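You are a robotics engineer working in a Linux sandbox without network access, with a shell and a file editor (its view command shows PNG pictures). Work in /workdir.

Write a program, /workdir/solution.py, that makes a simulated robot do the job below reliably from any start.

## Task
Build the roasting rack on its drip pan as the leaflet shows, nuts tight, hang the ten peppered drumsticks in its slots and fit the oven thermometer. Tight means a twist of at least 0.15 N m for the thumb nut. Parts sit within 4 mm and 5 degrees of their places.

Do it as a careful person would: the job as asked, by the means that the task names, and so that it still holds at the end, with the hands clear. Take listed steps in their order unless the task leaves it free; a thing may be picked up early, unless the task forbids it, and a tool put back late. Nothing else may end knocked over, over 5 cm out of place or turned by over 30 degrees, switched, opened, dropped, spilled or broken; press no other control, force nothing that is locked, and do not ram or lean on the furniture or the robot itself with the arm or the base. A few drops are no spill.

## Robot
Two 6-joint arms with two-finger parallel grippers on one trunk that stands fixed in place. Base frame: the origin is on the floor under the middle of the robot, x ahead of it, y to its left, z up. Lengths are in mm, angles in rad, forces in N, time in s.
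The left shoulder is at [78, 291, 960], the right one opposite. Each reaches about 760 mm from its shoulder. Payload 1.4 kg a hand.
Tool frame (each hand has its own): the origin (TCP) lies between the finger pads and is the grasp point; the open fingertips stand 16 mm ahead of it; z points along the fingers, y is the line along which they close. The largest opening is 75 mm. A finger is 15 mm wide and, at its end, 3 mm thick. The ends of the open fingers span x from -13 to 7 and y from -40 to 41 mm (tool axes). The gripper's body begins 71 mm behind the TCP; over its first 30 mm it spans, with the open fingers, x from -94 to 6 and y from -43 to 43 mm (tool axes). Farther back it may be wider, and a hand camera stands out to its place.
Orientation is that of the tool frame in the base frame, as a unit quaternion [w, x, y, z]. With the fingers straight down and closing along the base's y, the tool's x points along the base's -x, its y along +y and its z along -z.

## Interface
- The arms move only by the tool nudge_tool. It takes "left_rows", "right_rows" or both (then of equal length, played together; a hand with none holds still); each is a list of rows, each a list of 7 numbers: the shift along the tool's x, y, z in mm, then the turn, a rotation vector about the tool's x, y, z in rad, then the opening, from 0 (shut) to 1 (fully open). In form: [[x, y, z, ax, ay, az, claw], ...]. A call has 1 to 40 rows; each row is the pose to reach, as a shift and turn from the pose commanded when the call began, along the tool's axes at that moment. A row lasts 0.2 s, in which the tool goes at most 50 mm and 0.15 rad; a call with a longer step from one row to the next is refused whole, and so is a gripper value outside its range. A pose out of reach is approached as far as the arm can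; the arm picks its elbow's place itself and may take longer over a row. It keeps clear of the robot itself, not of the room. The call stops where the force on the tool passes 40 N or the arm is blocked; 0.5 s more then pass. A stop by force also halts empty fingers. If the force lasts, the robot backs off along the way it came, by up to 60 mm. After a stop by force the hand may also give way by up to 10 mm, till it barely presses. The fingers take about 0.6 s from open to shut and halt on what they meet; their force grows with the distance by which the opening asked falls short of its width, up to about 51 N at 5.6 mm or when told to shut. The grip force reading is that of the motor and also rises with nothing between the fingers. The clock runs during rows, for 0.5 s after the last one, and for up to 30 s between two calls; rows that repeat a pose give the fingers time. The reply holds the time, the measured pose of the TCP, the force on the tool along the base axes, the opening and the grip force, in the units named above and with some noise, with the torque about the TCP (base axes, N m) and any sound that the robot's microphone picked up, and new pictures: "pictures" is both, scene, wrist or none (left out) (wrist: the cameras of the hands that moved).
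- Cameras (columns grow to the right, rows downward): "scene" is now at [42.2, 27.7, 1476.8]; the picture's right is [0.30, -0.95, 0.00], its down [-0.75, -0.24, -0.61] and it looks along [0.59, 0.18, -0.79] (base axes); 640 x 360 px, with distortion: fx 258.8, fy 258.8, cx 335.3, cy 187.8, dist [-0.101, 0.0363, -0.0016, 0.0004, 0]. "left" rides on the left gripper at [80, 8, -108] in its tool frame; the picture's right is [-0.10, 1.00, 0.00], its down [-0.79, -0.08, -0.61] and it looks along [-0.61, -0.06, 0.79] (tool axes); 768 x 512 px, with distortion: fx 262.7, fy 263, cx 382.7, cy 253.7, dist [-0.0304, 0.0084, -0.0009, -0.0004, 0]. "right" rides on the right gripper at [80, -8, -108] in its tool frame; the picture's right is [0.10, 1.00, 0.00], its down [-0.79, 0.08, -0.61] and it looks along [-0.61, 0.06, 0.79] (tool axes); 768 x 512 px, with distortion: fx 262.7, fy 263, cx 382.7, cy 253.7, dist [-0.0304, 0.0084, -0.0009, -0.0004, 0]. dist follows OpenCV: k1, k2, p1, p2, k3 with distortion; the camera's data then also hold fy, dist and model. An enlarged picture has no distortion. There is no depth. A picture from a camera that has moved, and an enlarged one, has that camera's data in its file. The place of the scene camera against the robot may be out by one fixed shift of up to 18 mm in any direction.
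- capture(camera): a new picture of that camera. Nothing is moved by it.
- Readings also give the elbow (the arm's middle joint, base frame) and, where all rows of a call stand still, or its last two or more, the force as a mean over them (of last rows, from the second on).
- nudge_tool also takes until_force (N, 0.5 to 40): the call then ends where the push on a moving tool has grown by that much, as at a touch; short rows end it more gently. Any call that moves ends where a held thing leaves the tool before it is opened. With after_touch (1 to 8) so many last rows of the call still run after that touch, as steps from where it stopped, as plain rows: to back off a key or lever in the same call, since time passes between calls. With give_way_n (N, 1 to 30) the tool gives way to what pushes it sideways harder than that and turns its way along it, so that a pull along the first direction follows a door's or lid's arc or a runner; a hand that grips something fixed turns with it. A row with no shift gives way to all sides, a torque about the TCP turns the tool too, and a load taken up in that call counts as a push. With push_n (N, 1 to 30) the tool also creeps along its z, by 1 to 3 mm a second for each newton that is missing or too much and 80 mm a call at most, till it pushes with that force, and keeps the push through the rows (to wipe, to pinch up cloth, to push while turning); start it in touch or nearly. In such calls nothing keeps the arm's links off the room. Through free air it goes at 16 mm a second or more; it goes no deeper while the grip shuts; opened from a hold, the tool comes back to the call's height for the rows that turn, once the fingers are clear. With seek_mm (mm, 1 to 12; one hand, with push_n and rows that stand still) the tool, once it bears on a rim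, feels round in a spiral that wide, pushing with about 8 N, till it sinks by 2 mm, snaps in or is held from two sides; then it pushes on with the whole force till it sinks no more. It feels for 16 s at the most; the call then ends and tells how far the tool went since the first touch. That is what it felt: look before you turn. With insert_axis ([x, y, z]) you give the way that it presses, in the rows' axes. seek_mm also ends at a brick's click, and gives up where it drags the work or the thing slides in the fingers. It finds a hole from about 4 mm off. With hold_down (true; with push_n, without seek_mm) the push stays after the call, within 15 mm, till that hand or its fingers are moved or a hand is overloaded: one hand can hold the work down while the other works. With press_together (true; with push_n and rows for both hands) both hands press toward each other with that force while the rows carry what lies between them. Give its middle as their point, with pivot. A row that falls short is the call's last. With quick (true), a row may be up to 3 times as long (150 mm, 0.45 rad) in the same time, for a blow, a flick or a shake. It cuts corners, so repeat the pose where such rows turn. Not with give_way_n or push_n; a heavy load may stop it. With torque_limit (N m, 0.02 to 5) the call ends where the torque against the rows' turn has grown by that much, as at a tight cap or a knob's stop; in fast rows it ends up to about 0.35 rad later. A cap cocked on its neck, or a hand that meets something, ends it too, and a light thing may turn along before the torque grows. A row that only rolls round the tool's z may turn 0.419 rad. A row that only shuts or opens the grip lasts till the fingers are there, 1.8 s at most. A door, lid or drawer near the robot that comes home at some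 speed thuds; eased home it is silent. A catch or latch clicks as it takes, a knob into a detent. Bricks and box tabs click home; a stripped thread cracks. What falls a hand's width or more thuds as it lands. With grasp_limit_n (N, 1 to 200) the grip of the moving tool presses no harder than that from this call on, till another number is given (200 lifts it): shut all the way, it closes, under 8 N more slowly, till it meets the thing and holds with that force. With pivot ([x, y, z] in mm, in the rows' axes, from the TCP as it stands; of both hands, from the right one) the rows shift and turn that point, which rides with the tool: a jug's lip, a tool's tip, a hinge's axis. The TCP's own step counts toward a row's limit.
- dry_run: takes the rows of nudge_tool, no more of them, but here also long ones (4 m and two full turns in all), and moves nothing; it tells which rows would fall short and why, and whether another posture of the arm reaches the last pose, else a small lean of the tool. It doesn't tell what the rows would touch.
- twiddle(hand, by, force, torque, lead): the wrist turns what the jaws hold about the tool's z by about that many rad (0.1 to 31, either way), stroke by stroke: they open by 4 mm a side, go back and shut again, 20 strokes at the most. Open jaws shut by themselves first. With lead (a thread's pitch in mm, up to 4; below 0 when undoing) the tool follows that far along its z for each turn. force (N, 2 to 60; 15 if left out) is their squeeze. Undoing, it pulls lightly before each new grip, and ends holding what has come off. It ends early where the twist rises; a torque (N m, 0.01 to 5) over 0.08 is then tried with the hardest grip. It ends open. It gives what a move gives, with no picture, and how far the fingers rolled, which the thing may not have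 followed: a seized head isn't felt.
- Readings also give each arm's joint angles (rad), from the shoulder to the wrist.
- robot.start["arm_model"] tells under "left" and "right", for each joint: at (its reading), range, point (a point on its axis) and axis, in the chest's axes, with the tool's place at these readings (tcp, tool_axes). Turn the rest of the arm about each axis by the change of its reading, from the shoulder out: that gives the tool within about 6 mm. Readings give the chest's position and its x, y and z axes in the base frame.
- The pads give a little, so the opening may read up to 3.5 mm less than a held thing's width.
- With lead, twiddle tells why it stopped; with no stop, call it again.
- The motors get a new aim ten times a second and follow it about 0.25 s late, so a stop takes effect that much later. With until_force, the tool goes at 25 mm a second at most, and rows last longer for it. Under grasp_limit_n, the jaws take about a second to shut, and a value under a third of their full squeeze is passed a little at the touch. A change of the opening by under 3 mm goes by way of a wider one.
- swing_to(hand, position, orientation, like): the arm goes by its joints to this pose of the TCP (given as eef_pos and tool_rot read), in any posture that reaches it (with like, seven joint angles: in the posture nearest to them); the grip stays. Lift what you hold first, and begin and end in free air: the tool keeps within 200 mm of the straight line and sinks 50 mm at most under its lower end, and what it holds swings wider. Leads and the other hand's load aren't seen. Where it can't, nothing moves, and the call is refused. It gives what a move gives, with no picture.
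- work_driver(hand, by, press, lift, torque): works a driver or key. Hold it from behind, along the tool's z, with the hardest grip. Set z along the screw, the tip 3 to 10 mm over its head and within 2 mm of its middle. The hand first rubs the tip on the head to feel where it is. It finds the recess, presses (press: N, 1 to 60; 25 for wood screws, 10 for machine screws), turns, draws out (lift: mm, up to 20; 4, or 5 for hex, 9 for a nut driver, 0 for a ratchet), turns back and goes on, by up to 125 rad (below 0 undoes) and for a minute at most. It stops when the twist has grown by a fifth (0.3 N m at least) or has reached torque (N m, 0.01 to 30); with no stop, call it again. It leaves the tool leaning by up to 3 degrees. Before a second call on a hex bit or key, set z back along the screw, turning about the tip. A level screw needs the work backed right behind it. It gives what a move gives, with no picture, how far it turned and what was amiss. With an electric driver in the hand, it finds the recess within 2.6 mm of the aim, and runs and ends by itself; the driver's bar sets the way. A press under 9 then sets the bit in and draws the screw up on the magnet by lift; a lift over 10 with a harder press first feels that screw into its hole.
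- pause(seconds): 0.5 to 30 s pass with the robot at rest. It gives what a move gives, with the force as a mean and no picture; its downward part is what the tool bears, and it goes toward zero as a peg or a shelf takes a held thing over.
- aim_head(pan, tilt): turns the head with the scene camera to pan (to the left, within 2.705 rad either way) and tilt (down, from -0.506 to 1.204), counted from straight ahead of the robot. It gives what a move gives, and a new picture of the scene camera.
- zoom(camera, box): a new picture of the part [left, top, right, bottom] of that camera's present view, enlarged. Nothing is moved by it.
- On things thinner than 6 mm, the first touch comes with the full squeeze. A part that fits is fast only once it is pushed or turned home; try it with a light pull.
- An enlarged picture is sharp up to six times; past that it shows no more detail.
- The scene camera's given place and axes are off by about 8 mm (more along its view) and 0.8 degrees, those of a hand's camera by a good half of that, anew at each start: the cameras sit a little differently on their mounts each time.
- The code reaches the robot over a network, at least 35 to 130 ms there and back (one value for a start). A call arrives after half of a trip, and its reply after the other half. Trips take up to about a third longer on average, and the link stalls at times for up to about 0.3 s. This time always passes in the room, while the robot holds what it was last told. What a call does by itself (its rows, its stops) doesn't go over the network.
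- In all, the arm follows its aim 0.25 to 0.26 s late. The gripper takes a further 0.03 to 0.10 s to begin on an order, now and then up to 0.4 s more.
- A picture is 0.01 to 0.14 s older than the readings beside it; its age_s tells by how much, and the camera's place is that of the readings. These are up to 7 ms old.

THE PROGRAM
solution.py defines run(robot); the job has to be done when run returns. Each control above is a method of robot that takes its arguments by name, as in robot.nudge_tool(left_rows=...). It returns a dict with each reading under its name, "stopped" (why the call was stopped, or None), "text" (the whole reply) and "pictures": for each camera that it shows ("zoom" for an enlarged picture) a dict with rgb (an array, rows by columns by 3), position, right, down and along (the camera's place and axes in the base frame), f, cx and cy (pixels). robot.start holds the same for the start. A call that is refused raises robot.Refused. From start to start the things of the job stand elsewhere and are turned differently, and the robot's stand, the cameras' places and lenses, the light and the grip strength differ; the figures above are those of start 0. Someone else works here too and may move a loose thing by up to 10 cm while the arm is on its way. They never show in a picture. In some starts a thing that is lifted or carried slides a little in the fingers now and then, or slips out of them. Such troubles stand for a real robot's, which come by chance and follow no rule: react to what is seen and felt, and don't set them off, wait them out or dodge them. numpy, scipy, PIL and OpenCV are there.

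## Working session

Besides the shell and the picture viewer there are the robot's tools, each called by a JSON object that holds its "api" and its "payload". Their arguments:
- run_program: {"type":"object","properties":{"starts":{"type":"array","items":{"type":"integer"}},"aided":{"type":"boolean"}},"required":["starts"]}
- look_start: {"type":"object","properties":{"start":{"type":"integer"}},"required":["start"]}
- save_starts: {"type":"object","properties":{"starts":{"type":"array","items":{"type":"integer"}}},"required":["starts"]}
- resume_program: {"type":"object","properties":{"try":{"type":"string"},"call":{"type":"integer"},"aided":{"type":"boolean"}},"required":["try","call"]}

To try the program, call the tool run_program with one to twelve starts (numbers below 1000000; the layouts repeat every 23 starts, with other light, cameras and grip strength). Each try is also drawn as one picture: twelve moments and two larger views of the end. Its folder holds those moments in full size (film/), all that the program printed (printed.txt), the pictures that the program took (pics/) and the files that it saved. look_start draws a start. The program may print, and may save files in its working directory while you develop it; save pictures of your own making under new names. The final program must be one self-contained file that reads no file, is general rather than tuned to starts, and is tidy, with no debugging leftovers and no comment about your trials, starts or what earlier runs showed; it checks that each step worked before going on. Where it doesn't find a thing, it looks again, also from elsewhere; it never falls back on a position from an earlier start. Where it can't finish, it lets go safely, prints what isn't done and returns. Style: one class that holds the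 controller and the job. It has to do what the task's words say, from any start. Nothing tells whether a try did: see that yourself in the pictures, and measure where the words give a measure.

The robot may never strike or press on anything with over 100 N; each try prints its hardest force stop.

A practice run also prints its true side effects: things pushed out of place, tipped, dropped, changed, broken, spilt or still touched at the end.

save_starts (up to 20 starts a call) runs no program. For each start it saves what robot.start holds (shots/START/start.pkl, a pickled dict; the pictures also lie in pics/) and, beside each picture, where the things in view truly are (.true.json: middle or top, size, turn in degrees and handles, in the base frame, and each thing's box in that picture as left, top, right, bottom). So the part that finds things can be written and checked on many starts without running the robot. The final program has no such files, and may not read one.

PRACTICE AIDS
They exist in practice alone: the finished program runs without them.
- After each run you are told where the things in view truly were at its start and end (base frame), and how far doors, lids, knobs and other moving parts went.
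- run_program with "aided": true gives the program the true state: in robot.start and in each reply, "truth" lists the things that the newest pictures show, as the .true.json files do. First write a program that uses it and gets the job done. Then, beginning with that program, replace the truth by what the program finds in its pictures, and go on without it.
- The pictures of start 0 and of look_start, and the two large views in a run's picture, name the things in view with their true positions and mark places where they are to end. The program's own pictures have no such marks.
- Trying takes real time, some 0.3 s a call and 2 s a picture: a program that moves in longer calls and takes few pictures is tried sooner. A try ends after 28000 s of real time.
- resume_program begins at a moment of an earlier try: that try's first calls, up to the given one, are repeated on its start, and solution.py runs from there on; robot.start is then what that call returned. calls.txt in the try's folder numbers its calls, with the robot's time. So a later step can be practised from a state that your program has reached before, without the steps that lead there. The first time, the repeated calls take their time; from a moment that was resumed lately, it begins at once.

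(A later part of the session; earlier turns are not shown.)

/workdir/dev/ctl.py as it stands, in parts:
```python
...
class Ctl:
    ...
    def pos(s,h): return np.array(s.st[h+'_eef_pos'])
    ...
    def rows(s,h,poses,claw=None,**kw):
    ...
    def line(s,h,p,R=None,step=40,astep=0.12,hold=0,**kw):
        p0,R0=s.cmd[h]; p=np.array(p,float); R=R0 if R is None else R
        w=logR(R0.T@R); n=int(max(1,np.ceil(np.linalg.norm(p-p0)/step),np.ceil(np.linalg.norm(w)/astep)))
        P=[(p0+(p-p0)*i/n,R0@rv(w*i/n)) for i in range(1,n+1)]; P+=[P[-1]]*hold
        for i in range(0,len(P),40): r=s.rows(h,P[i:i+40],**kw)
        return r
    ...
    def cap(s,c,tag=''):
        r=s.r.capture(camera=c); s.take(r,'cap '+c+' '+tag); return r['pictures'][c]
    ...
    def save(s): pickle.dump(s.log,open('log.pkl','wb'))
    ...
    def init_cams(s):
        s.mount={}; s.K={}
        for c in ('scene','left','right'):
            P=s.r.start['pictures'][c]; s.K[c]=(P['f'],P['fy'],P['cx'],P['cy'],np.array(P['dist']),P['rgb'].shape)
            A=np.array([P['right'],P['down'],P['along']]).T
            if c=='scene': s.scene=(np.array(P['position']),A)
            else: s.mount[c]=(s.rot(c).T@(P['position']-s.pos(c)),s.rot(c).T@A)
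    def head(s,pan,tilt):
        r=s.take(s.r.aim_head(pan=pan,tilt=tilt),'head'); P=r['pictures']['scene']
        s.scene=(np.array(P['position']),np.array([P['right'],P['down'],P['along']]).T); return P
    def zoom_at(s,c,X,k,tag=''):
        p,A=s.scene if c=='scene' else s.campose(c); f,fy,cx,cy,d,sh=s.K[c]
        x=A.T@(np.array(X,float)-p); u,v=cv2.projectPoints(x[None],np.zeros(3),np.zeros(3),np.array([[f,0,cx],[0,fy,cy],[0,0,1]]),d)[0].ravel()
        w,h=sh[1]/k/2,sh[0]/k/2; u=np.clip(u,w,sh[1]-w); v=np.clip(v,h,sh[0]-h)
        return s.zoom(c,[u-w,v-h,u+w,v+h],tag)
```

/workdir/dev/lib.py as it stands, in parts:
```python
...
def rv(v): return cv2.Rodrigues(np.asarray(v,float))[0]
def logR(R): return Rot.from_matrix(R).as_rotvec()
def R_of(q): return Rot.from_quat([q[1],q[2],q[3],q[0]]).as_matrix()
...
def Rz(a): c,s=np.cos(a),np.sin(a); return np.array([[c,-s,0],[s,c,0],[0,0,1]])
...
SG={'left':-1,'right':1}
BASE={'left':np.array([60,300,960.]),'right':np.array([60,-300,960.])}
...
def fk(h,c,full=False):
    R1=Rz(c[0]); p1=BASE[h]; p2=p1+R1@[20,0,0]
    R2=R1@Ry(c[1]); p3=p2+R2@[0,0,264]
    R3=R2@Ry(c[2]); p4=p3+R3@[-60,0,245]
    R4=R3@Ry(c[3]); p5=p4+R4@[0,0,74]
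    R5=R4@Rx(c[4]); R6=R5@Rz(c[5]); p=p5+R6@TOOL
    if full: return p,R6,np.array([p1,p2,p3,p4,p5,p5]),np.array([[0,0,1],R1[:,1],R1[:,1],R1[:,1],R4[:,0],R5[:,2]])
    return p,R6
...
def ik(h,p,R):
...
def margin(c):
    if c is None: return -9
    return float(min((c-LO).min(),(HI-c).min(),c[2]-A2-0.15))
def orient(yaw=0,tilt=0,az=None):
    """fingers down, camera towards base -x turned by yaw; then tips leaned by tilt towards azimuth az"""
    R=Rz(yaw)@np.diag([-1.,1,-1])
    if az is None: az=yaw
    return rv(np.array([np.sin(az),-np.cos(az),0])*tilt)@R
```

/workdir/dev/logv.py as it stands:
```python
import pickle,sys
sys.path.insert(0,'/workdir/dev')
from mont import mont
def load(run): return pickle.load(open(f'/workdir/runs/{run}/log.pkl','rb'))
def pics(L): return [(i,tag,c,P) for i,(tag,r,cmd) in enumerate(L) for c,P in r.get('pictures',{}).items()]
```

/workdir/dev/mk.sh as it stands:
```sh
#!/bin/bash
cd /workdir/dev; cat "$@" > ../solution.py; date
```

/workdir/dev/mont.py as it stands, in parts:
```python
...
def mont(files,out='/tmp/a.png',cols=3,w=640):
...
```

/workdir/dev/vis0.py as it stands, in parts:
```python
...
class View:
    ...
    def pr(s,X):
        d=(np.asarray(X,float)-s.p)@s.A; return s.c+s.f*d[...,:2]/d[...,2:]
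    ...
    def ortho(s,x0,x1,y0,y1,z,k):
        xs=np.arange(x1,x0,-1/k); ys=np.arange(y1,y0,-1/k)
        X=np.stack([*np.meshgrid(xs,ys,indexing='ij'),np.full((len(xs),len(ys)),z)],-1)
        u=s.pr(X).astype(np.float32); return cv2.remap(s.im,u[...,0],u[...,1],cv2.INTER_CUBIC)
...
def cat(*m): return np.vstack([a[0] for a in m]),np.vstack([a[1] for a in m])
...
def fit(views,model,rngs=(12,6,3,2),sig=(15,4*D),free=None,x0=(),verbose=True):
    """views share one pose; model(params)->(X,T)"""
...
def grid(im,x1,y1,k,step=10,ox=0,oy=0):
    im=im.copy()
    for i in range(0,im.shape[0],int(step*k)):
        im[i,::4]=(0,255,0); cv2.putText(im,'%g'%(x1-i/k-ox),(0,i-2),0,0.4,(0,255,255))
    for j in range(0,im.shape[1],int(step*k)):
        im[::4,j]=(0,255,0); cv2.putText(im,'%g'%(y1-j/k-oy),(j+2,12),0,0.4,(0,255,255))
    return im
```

View /tmp/a.png

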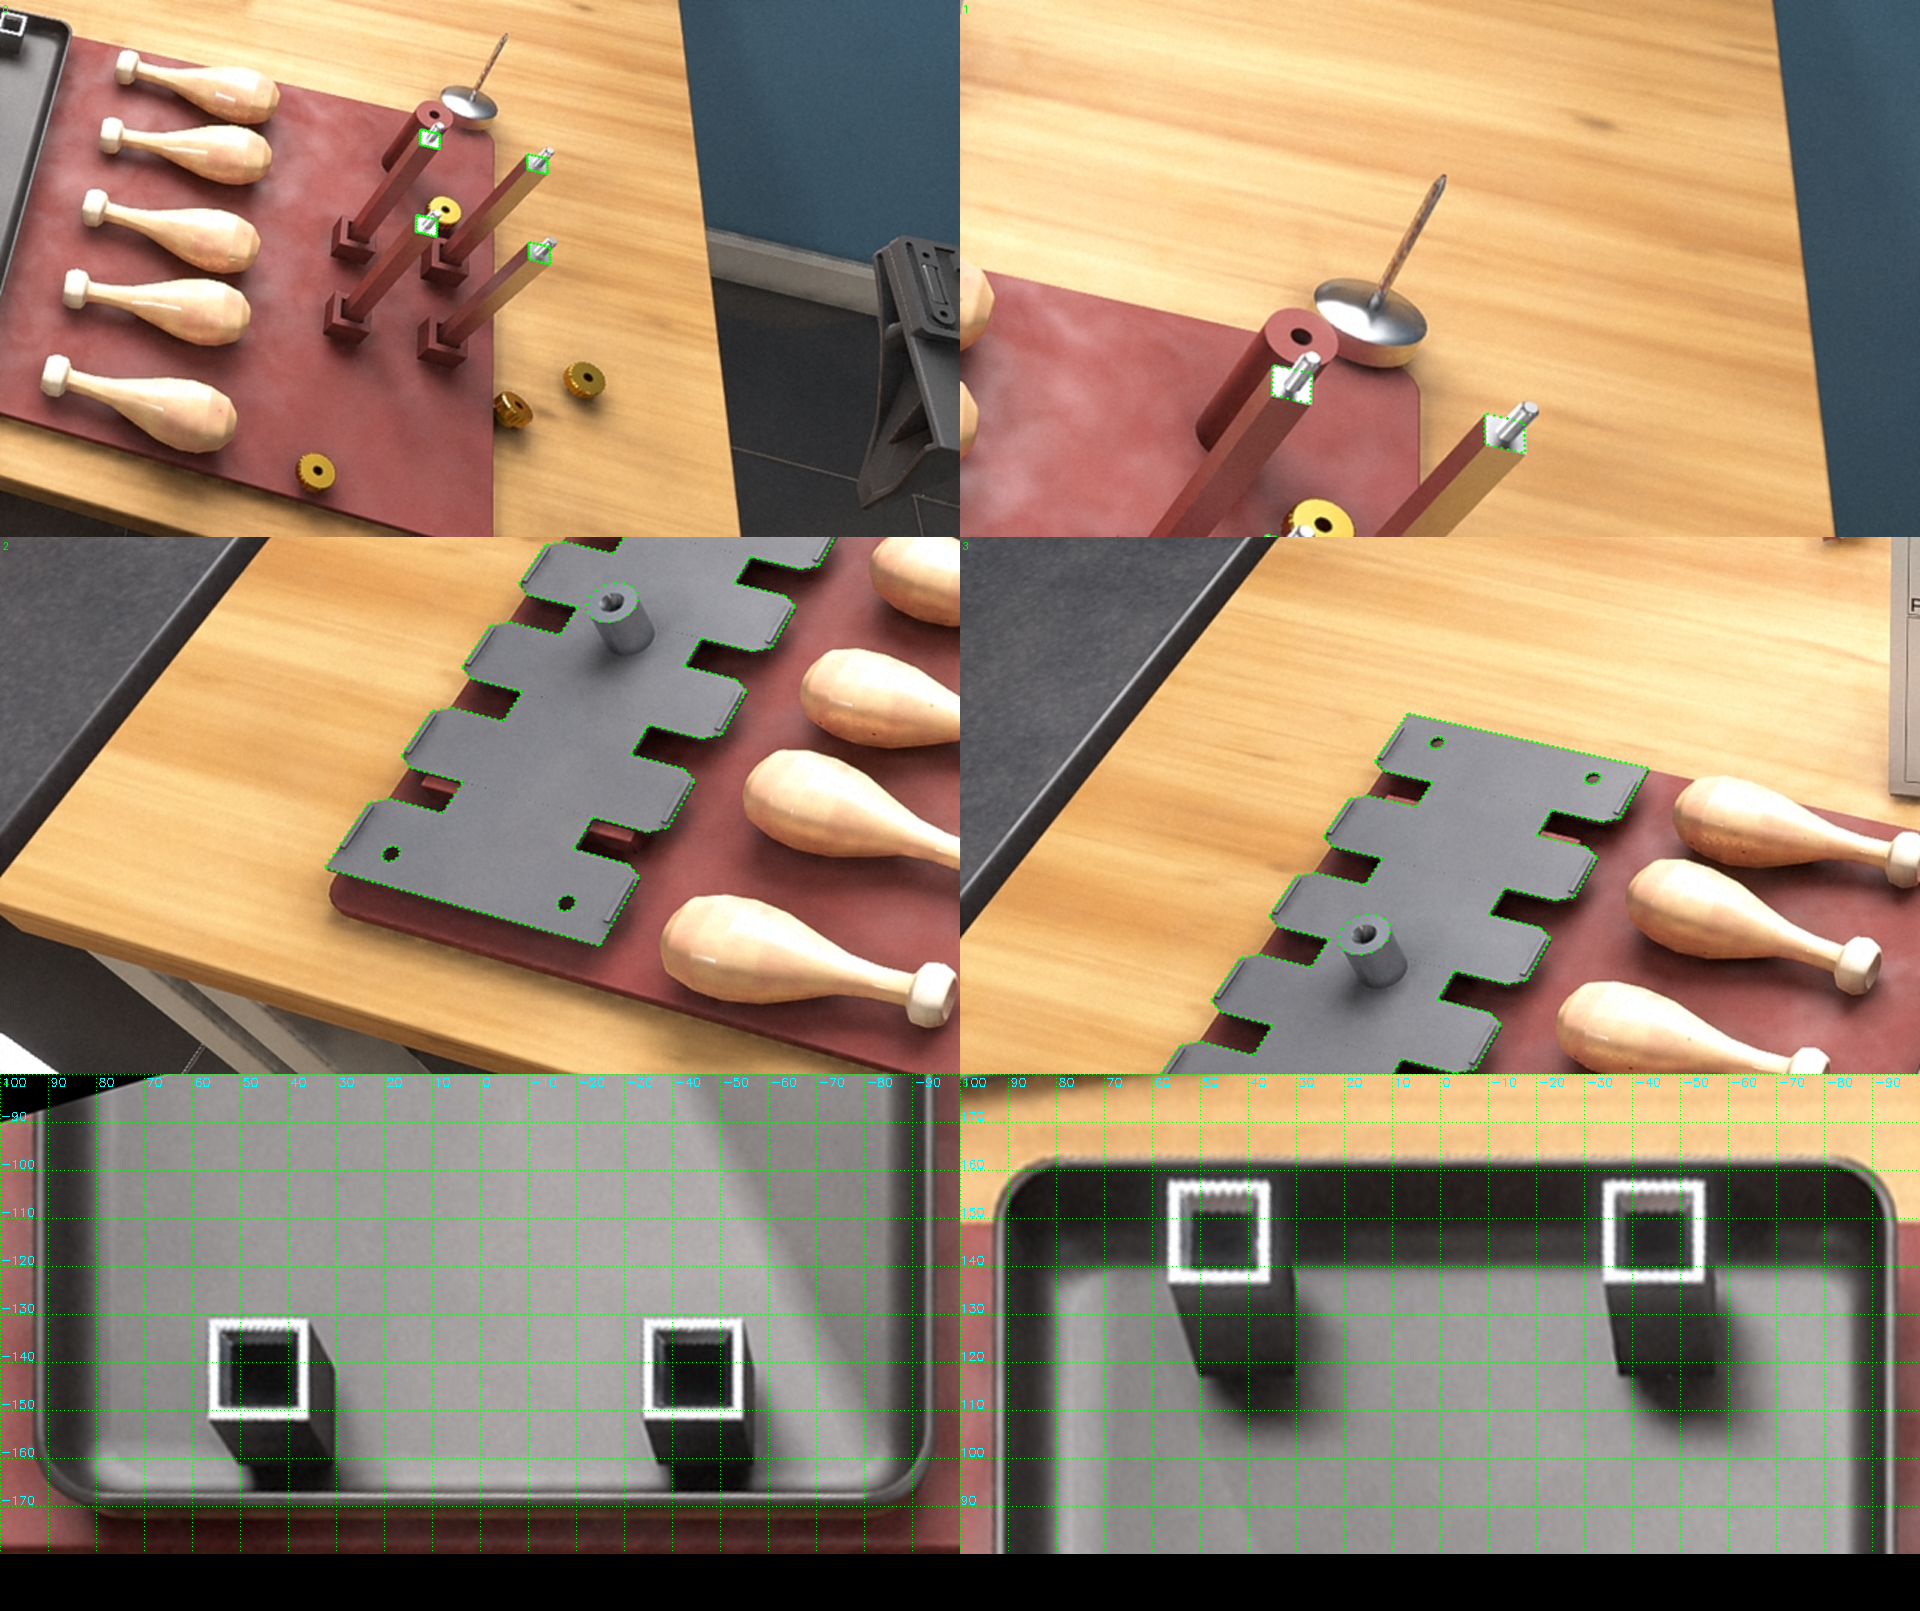

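```bash
cd /workdir/dev; cat >> vis0.py <<'EOF'
def sq(c,a,z,n=5):
    s=np.linspace(-0.75,0.75,n); X=[];T=[]
    for t in np.array([[1,0],[0,1],[-1,0],[0,-1.]]):
        o=np.array([t[1],-t[0]]); X+=[[*(np.array(c)+a*(o+k*t)),z] for k in s]; T+=[[*t,0]]*n
    return np.array(X),np.array(T)
def rrect(x0,x1,y0,y1,r,z,nx=40,ny=24):
    X=[];T=[]
    for k in np.linspace(x0+r,x1-r,nx): X+=[[k,y0,z],[k,y1,z]]; T+=[[1,0,0],[-1,0,0]]
    for k in np.linspace(y0+r,y1-r,ny): X+=[[x1,k,z],[x0,k,z]]; T+=[[0,1,0],[0,-1,0]]
    for (cx,cy),a0 in [((x1-r,y1-r),0),((x0+r,y1-r),90),((x0+r,y0+r),180),((x1-r,y0+r),270)]:
        for a in (a0+np.array([15,30,45,60,75]))*D: X+=[[cx+r*np.cos(a),cy+r*np.sin(a),z]]; T+=[[-np.sin(a),np.cos(a),0]]
    return np.array(X,float),np.array(T,float)
EOF
cat > t4.py <<'EOF'
from vis0 import *
from PIL import Image
L=load('005_start0'); Ps=pics(L)
V=[View(Ps[j][3]) for j in range(16,26)]
for v in V: v.p,v.A=pickle.load(open('/tmp/scene0.pkl','rb'))
def model(p): return cat(*[sq((440+a*143+p[2],130+b*45+p[3]),p[1],p[0]) for a in (-1,1) for b in (-1,1)])
fit(V[2:4],model,(1,1,1),sig=(1e-3,1e-6),x0=[779.5,10.2,0,0])
def model(p): return rrect(440-p[1],440+p[1],130-p[2],130+p[2],p[3],p[0])
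fit(V[2:4],model,(1,1,1),sig=(1e-3,1e-6),x0=[769,168,94,16])
a=grid(V[0].ortho(150,1000,-500,750,750,0.768),1000,750,0.768,50,440,130)
b=grid(V[4].ortho(250,650,-400,0,750,2.4),650,0,2.4,10,440,130)
c=grid(V[7].ortho(210,310,480,680,750,4.8),310,680,4.8,10,440,130)
M=Image.new('RGB',(1920,1140)); M.paste(Image.fromarray(a),(0,0)); M.paste(Image.fromarray(b),(960,0)); M.paste(Image.fromarray(c),(0,655)); M.save('/tmp/a.png')
EOF
python3 t4.py
```

```text
n 80 med 0.046 in 1.0 dp [-19.38 -14.08  12.36] dr [ 0.36 -0.11  0.17] [781.19  10.37  -0.83  -0.16]
n 140 med 0.051 in 0.94 dp [-19.38 -14.08  12.36] dr [ 0.36 -0.11  0.17] [769.49 166.3   92.57   7.79]
```

View /tmp/a.png

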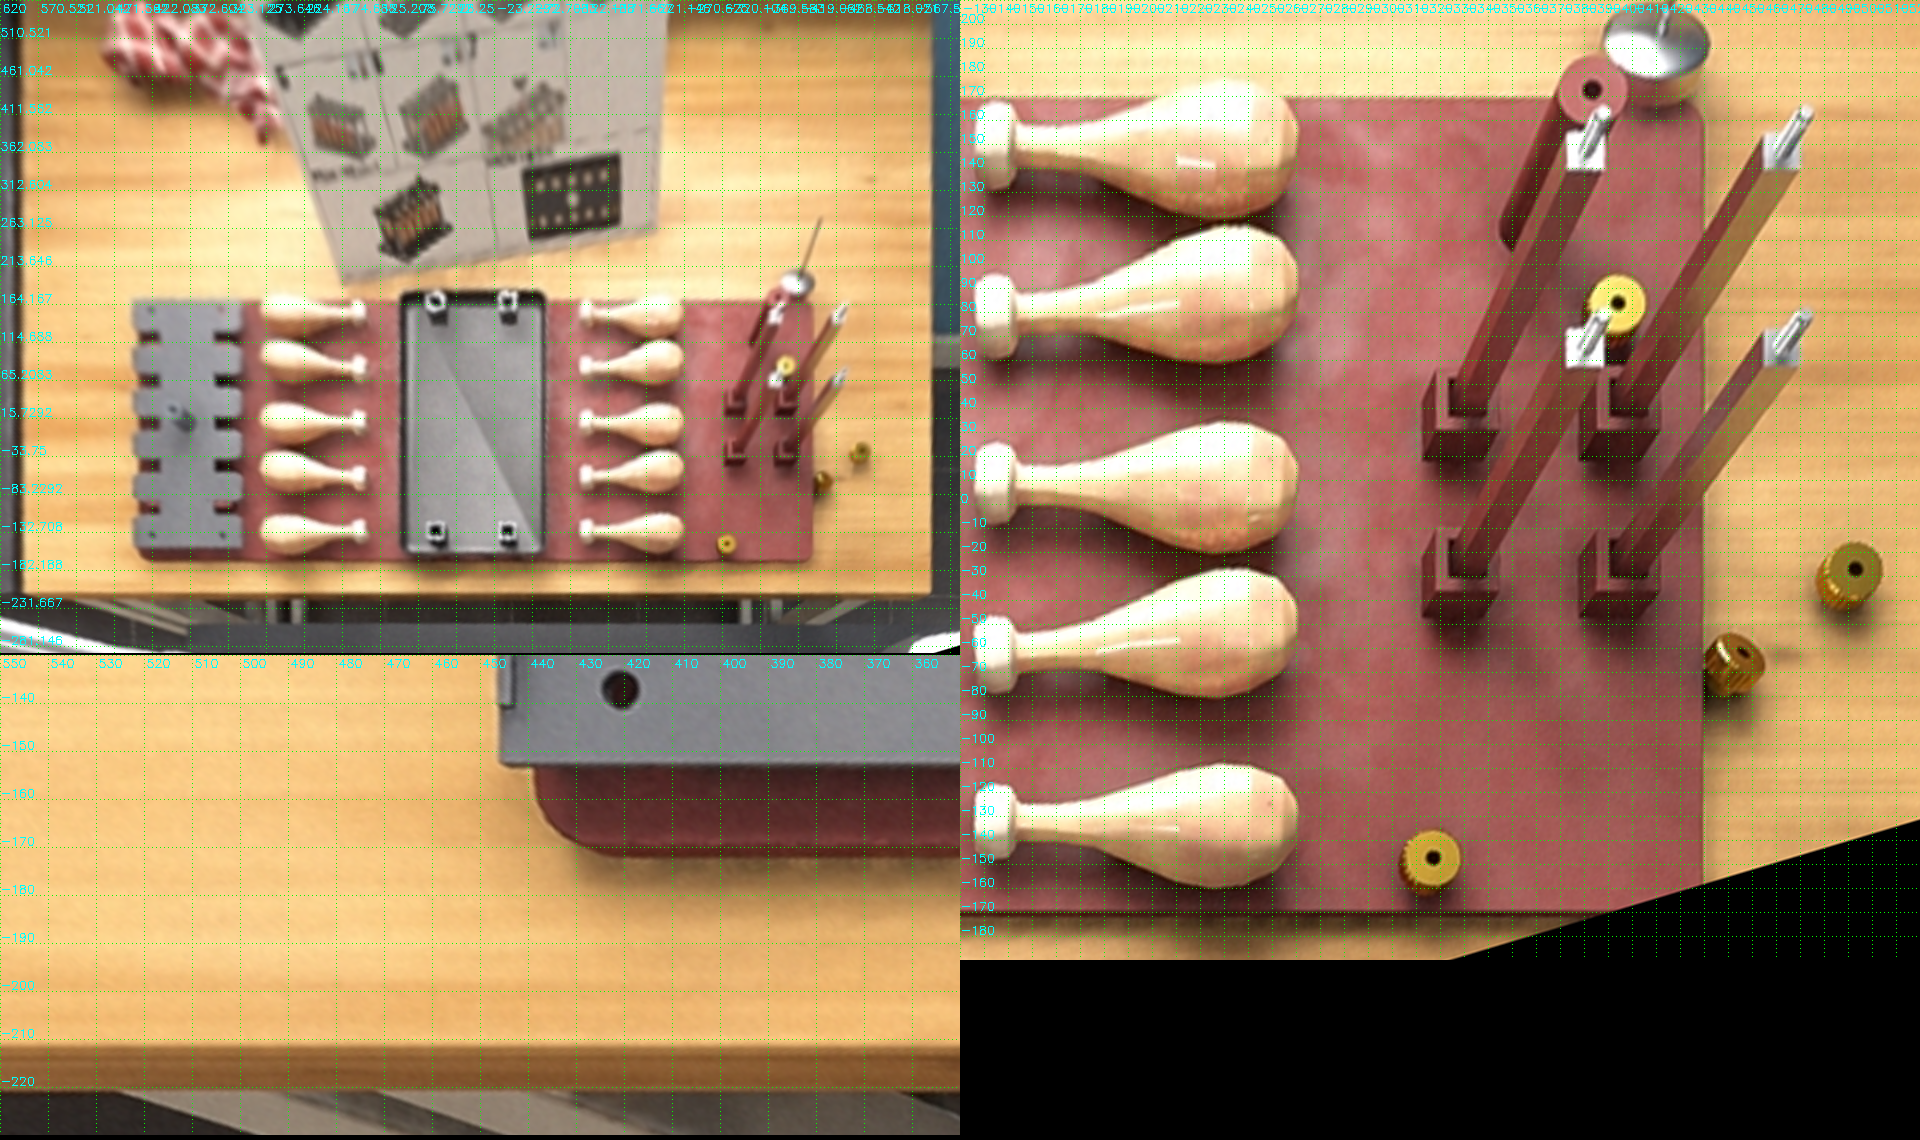

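```bash
cd /workdir/dev
cat >> ctl.py <<'EOF'
    def jmove(s,h,c1,**kw):
        c0=ik(h,*s.cmd[h]); c0=s.q(h) if c0 is None else c0
        n=1
        while True:
            P=[fk(h,c0+(c1-c0)*i/n) for i in range(n+1)]
            if all(np.linalg.norm(a[0]-b[0])<45 and np.linalg.norm(logR(a[1].T@b[1]))<0.14 for a,b in zip(P,P[1:])): break
            n+=1
        P=P[1:]
        while P:
            k=0
            while k<min(40,len(P)) and (k==0 or np.linalg.norm(logR(s.cmd[h][1].T@P[k][1]))<2.6): k+=1
            r=s.rows(h,P[:k],**kw); P=P[k:]
        return r
EOF
cat > e3.py <<'EOF'
HP=np.array([[0,y,16] for y in (-40,40)]+[[x,y,z] for x in (-94,6) for y in (-85,85) for z in (-60,-101)]+[[95,0,-95],[95,0,-125],[-44,0,-200]],float)
def run(robot):
    c=Ctl(robot); c.init_cams(); t0=time.time()
    T=robot.start['truth']; P=np.array([t['centre'] for t in T if t['name']=='slotted plate'][0]); pan=P+[0,-365,-27]
    rs=np.random.RandomState(int(c.pos('left')[0]*10))
    def clear(h,q):
        p,R=fk(h,q); X=p+HP@R.T-pan
        legs=(np.abs(X[:,0])<120)&(np.abs(X[:,1]+368)<120)
        return (X[:,2]>np.where(legs,200,75)).all() and (X[:,0]<150).all()
    c.line('right',c.pos('right')+[0,0,20])
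    for h in ['left','right']:
        o='left' if h=='right' else 'right'
        c.jmove(o,np.array([-SG[o]*0.9,0.1,1.6,1.1,0,0]))
        n=0
        while n<22:
            p=pan+[rs.uniform(-200,120),-SG[h]*rs.uniform(-60,380),rs.uniform(90,260)]
            az=np.arctan2(*(p-BASE[h])[1::-1])
            R=orient(az+rs.uniform(-.6,.6),rs.uniform(-20,45)*D)@Rz(rs.choice([0,1,1])*rs.uniform(-100,100)*D)
            q=ik(h,p,R)
            if margin(q)<0.08: continue
            cp=p+R@c.mount[h][0]; al=(R@c.mount[h][1])[:,2]-0.3*(R@c.mount[h][1])[:,1]
            if al[2]>-0.5: continue
            hit=cp+al*(750-cp[2])/al[2]-pan
            if abs(hit[0])>150 or abs(hit[1])>380: continue
            q0=c.q(h)
            if not all(clear(h,q0+(q-q0)*k) for k in np.linspace(0.1,1,15)): continue
            c.jmove(h,q,); c.cap(h,'cal'); n+=1
            if n%7==0:
                for j in (0,4,5):
                    for sgn in (1,-1):
                        c.jmove(h,q+np.eye(6)[j]*0.08*sgn); c.jmove(h,q); c.cap(h,'back%d%+d'%(j,sgn))
        q=c.q(h); q[1]-=0.3; c.jmove(h,q)
    h='right'; c.head(-0.15,0.8)
    for ax in (1,0):
        best=None
        for i in range(4000):
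            p=np.array([rs.uniform(350,480),rs.uniform(-150,100),rs.uniform(1050,1200)]); d=p-c.scene[0]; d/=np.linalg.norm(d)
            z=np.cross(d,rs.randn(3)); z/=np.linalg.norm(z); d=d*rs.choice([-1,1])
            R=np.c_[np.cross(d,z),d,z] if ax==1 else np.c_[d,np.cross(z,d),z]
            q=ik(h,p+R@[30,0,50],R); m=margin(q)
            if m>0 and (best is None or m>best[0]): best=(m,q)
        c.jmove(h,best[1]); p,R=fk(h,best[1]); c.zoom_at('scene',p-R@[30,0,80],1.7,'gripper'); c.zoom_at('scene',p-R@[25,0,30],4,'gripper')
    c.line(h,c.cmd[h][0],claw=0.2,hold=3); c.zoom_at('scene',p-R@[25,0,30],4,'gripper')
    print('real',time.time()-t0)
    c.save()
EOF
./mk.sh lib.py ctl.py e3.py
```

```text
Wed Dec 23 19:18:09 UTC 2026
```

{"api": "run_program", "payload": {"starts": [0,1,2,3], "aided": true}}

```text
start 0: the program ran to its end; ended at 193 s after 211 calls; force stops 0; side effects: none; picture: runs/006_start0/film.png
truly, at the start (base frame, mm): rack leg middle [405.0, -205.0, 833.0], turned -90.0 degrees; rack leg middle [405.0, -270.0, 833.0], turned -90.0 degrees; rack leg middle [470.0, -205.0, 833.0], turned -90.0 degrees; rack leg middle [470.0, -270.0, 833.0], turned -90.0 degrees; slotted plate middle [440.0, 495.0, 777.0], turned -90.0 degrees; chicken drumstick middle [298.0, 331.0, 766.0], turned 94.0 degrees; chicken drumstick middle [373.0, 331.0, 766.0], turned 87.0 degrees; chicken drumstick middle [438.0, 331.0, 766.0], turned 92.0 degrees; chicken drumstick middle [512.0, 331.0, 766.0], turned 86.0 degrees; chicken drumstick middle [575.0, 331.0, 766.0], turned 93.0 degrees; chicken drumstick middle [300.0, -71.0, 766.0], turned -92.0 degrees; chicken drumstick middle [374.0, -71.0, 766.0], turned -86.0 degrees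; chicken drumstick middle [437.0, -71.0, 766.0], turned -93.0 degrees; chicken drumstick middle [512.0, -71.0, 766.0], turned -87.0 degrees; chicken drumstick middle [575.0, -71.0, 766.0], turned -94.0 degrees; oven thermometer middle [635.0, -286.0, 784.0], turned -63.0 degrees
truly, at the end (base frame, mm): rack leg middle [405.0, -205.0, 833.0], turned -90.0 degrees; rack leg middle [405.0, -270.0, 833.0], turned -90.0 degrees; rack leg middle [470.0, -205.0, 833.0], turned -90.0 degrees; rack leg middle [470.0, -270.0, 833.0], turned -90.0 degrees; slotted plate middle [440.0, 495.0, 777.0], turned -90.0 degrees; chicken drumstick middle [298.0, 331.0, 766.0], turned 94.0 degrees; chicken drumstick middle [373.0, 331.0, 766.0], turned 87.0 degrees; chicken drumstick middle [438.0, 331.0, 766.0], turned 92.0 degrees; chicken drumstick middle [512.0, 331.0, 766.0], turned 86.0 degrees; chicken drumstick middle [575.0, 331.0, 766.0], turned 93.0 degrees; chicken drumstick middle [300.0, -71.0, 766.0], turned -92.0 degrees; chicken drumstick middle [374.0, -71.0, 766.0], turned -86.0 degrees; chicken drumstick middle [437.0, -71.0, 766.0], turned -93.0 degrees; chicken drumstick middle [512.0, -71.0, 766.0], turned -87.0 degrees; chicken drumstick middle [575.0, -71.0, 766.0], turned -94.0 degrees; oven thermometer middle [635.0, -286.0, 784.0], turned -63.0 degrees
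real 344.71756744384766

start 1: the program ran to its end; ended at 182 s after 211 calls; force stops 0; side effects: none; picture: runs/006_start1/film.png
truly, at the start (base frame, mm): rack leg middle [405.0, -305.0, 833.0], turned -90.0 degrees; rack leg middle [405.0, -370.0, 833.0], turned -90.0 degrees; rack leg middle [470.0, -305.0, 833.0], turned -90.0 degrees; rack leg middle [470.0, -370.0, 833.0], turned -90.0 degrees; slotted plate middle [440.0, 395.0, 777.0], turned -90.0 degrees; chicken drumstick middle [299.0, 231.0, 766.0], turned 94.0 degrees; chicken drumstick middle [374.0, 231.0, 766.0], turned 87.0 degrees; chicken drumstick middle [438.0, 231.0, 766.0], turned 92.0 degrees; chicken drumstick middle [512.0, 231.0, 766.0], turned 86.0 degrees; chicken drumstick middle [575.0, 231.0, 766.0], turned 93.0 degrees; chicken drumstick middle [300.0, -171.0, 766.0], turned -92.0 degrees; chicken drumstick middle [374.0, -171.0, 766.0], turned -86.0 degrees; chicken drumstick middle [437.0, -171.0, 766.0], turned -93.0 degrees; chicken drumstick middle [512.0, -171.0, 766.0], turned -87.0 degrees; chicken drumstick middle [575.0, -171.0, 766.0], turned -94.0 degrees; oven thermometer middle [609.0, -346.0, 762.0], turned 93.0 degrees
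truly, at the end (base frame, mm): rack leg middle [405.0, -305.0, 833.0], turned -90.0 degrees; rack leg middle [470.0, -305.0, 833.0], turned -90.0 degrees; slotted plate middle [440.0, 395.0, 777.0], turned -90.0 degrees; chicken drumstick middle [299.0, 231.0, 766.0], turned 94.0 degrees; chicken drumstick middle [374.0, 231.0, 766.0], turned 87.0 degrees; chicken drumstick middle [438.0, 231.0, 766.0], turned 92.0 degrees; chicken drumstick middle [512.0, 231.0, 766.0], turned 86.0 degrees; chicken drumstick middle [575.0, 231.0, 766.0], turned 93.0 degrees; chicken drumstick middle [300.0, -171.0, 766.0], turned -92.0 degrees; chicken drumstick middle [374.0, -171.0, 766.0], turned -86.0 degrees; chicken drumstick middle [437.0, -171.0, 766.0], turned -93.0 degrees; chicken drumstick middle [512.0, -171.0, 766.0], turned -87.0 degrees; chicken drumstick middle [575.0, -171.0, 766.0], turned -94.0 degrees; oven thermometer middle [609.0, -346.0, 762.0], turned 93.0 degrees; thumb nut middle [576.0, -285.0, 757.0], turned 170.0 degrees; thumb nut middle [522.0, -307.0, 757.0], turned -36.0 degrees
real 330.8572654724121

start 2: the program ran to its end; ended at 188 s after 212 calls; force stops 0; side effects: none; picture: runs/006_start2/film.png
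truly, at the start (base frame, mm): rack leg middle [405.0, -205.0, 833.0], turned -90.0 degrees; rack leg middle [405.0, -270.0, 833.0], turned -90.0 degrees; rack leg middle [470.0, -205.0, 833.0], turned -90.0 degrees; rack leg middle [470.0, -270.0, 833.0], turned -90.0 degrees; slotted plate middle [440.0, 495.0, 777.0], turned -90.0 degrees; chicken drumstick middle [298.0, 331.0, 766.0], turned 94.0 degrees; chicken drumstick middle [373.0, 331.0, 766.0], turned 87.0 degrees; chicken drumstick middle [438.0, 331.0, 766.0], turned 92.0 degrees; chicken drumstick middle [512.0, 331.0, 766.0], turned 86.0 degrees; chicken drumstick middle [575.0, 331.0, 766.0], turned 93.0 degrees; chicken drumstick middle [300.0, -71.0, 766.0], turned -92.0 degrees; chicken drumstick middle [374.0, -71.0, 766.0], turned -86.0 degrees; chicken drumstick middle [437.0, -71.0, 766.0], turned -93.0 degrees; chicken drumstick middle [512.0, -71.0, 766.0], turned -87.0 degrees; chicken drumstick middle [575.0, -71.0, 766.0], turned -94.0 degrees; oven thermometer middle [635.0, -196.0, 758.0], turned -168.0 degrees
truly, at the end (base frame, mm): rack leg middle [405.0, -205.0, 833.0], turned -90.0 degrees; rack leg middle [405.0, -270.0, 833.0], turned -90.0 degrees; rack leg middle [470.0, -205.0, 833.0], turned -90.0 degrees; rack leg middle [470.0, -270.0, 833.0], turned -90.0 degrees; slotted plate middle [440.0, 495.0, 777.0], turned -90.0 degrees; chicken drumstick middle [298.0, 331.0, 766.0], turned 94.0 degrees; chicken drumstick middle [373.0, 331.0, 766.0], turned 87.0 degrees; chicken drumstick middle [438.0, 331.0, 766.0], turned 92.0 degrees; chicken drumstick middle [512.0, 331.0, 766.0], turned 86.0 degrees; chicken drumstick middle [575.0, 331.0, 766.0], turned 93.0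 degrees; chicken drumstick middle [300.0, -71.0, 766.0], turned -92.0 degrees; chicken drumstick middle [374.0, -71.0, 766.0], turned -86.0 degrees; chicken drumstick middle [437.0, -71.0, 766.0], turned -93.0 degrees; chicken drumstick middle [512.0, -71.0, 766.0], turned -87.0 degrees; chicken drumstick middle [575.0, -71.0, 766.0], turned -94.0 degrees; oven thermometer middle [635.0, -196.0, 758.0], turned -168.0 degrees
real 337.4184651374817

start 3: the program ran to its end; ended at 198 s after 212 calls; force stops 0; side effects: none; picture: runs/006_start3/film.png
truly, at the start (base frame, mm): rack leg middle [405.0, -305.0, 833.0], turned -90.0 degrees; rack leg middle [405.0, -370.0, 833.0], turned -90.0 degrees; rack leg middle [470.0, -305.0, 833.0], turned -90.0 degrees; rack leg middle [470.0, -370.0, 833.0], turned -90.0 degrees; slotted plate middle [440.0, 395.0, 777.0], turned -90.0 degrees; chicken drumstick middle [299.0, 231.0, 766.0], turned 94.0 degrees; chicken drumstick middle [374.0, 231.0, 766.0], turned 87.0 degrees; chicken drumstick middle [438.0, 231.0, 766.0], turned 92.0 degrees; chicken drumstick middle [512.0, 231.0, 766.0], turned 86.0 degrees; chicken drumstick middle [575.0, 231.0, 766.0], turned 93.0 degrees; chicken drumstick middle [300.0, -171.0, 766.0], turned -92.0 degrees; chicken drumstick middle [374.0, -171.0, 766.0], turned -86.0 degrees; chicken drumstick middle [437.0, -171.0, 766.0], turned -93.0 degrees; chicken drumstick middle [512.0, -171.0, 766.0], turned -87.0 degrees; chicken drumstick middle [575.0, -171.0, 766.0], turned -94.0 degrees; oven thermometer middle [619.0, -311.0, 758.0], turned 84.0 degrees
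truly, at the end (base frame, mm): rack leg middle [405.0, -305.0, 833.0], turned -90.0 degrees; rack leg middle [405.0, -370.0, 833.0], turned -90.0 degrees; rack leg middle [470.0, -305.0, 833.0], turned -90.0 degrees; rack leg middle [470.0, -370.0, 833.0], turned -90.0 degrees; slotted plate middle [440.0, 395.0, 777.0], turned -90.0 degrees; chicken drumstick middle [299.0, 231.0, 766.0], turned 94.0 degrees; chicken drumstick middle [374.0, 231.0, 766.0], turned 87.0 degrees; chicken drumstick middle [438.0, 231.0, 766.0], turned 92.0 degrees; chicken drumstick middle [512.0, 231.0, 766.0], turned 86.0 degrees; chicken drumstick middle [575.0, 231.0, 766.0], turned 93.0 degrees; chicken drumstick middle [300.0, -171.0, 766.0], turned -92.0 degrees; chicken drumstick middle [374.0, -171.0, 766.0], turned -86.0 degrees; chicken drumstick middle [437.0, -171.0, 766.0], turned -93.0 degrees; chicken drumstick middle [512.0, -171.0, 766.0], turned -87.0 degrees; chicken drumstick middle [575.0, -171.0, 766.0], turned -94.0 degrees; oven thermometer middle [619.0, -311.0, 758.0], turned 84.0 degrees
real 346.8196575641632
```

```bash
cd /workdir/dev; ls -l --time-style=full-iso ../runs/006_start*/printed.txt | cut -c30-; cat > t5.py <<'EOF'
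from vis0 import *
from PIL import Image
out=[]
for run in ['006_start0','006_start2']:
  L=load(run); Ps=pics(L)
  for (i,tag,c,P),ax,k in zip(Ps[-5:-1],[1,1,0,0],[2.4,6,2.4,6]):
    j=i
    while 'right_eef_pos' not in L[j][1]: j-=1
    st=L[j][1]; p=np.array(st['right_eef_pos']); R=R_of(st['right_tool_rot']); v=View(P)
    if run.endswith('0'):
        v.p=v.p+[-19.4,-14.1,12.4]; v.A=rv(np.array([.36,-.11,.17])*D)@v.A
    d=R.T@(v.p-p)
    z1=40 if k>3 else 50; a1=(50 if k>3 else 100) if ax==1 else (80 if k>3 else 200)
    if ax==1 and k<3: a1=200
    zs=z1-np.arange(600 if k<3 else 600)/k; a=a1-np.arange(960)/k
    Z,A=np.meshgrid(zs,a,indexing='ij')
    X=np.stack([A,np.sign(d[1])*37.5+0*A,Z],-1) if ax==1 else np.stack([-20+0*A,A,Z],-1)
    u=v.pr(p+X@R.T).astype(np.float32); im=cv2.remap(v.im,u[...,0],u[...,1],cv2.INTER_CUBIC)
    im=(255*(im/255.)**0.6).astype(np.uint8)
    print(d); out.append(grid(im,z1,a1,k,10 if k>3 else 25))
  break
mont(out,'/tmp/a.png',2,960)
EOF
python3 t5.py
```

```text
026-12-23 19:24:38.343312246 +0000 ../runs/006_start0/printed.txt
026-12-23 19:24:24.471312869 +0000 ../runs/006_start1/printed.txt
026-12-23 19:24:31.003312575 +0000 ../runs/006_start2/printed.txt
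026-12-23 19:24:40.971312128 +0000 ../runs/006_start3/printed.txt
[-30.84 466.4  -75.33]
[-30.84 466.4  -75.33]
[-480.95    3.56  -68.33]
[-480.95    3.56  -68.33]
```

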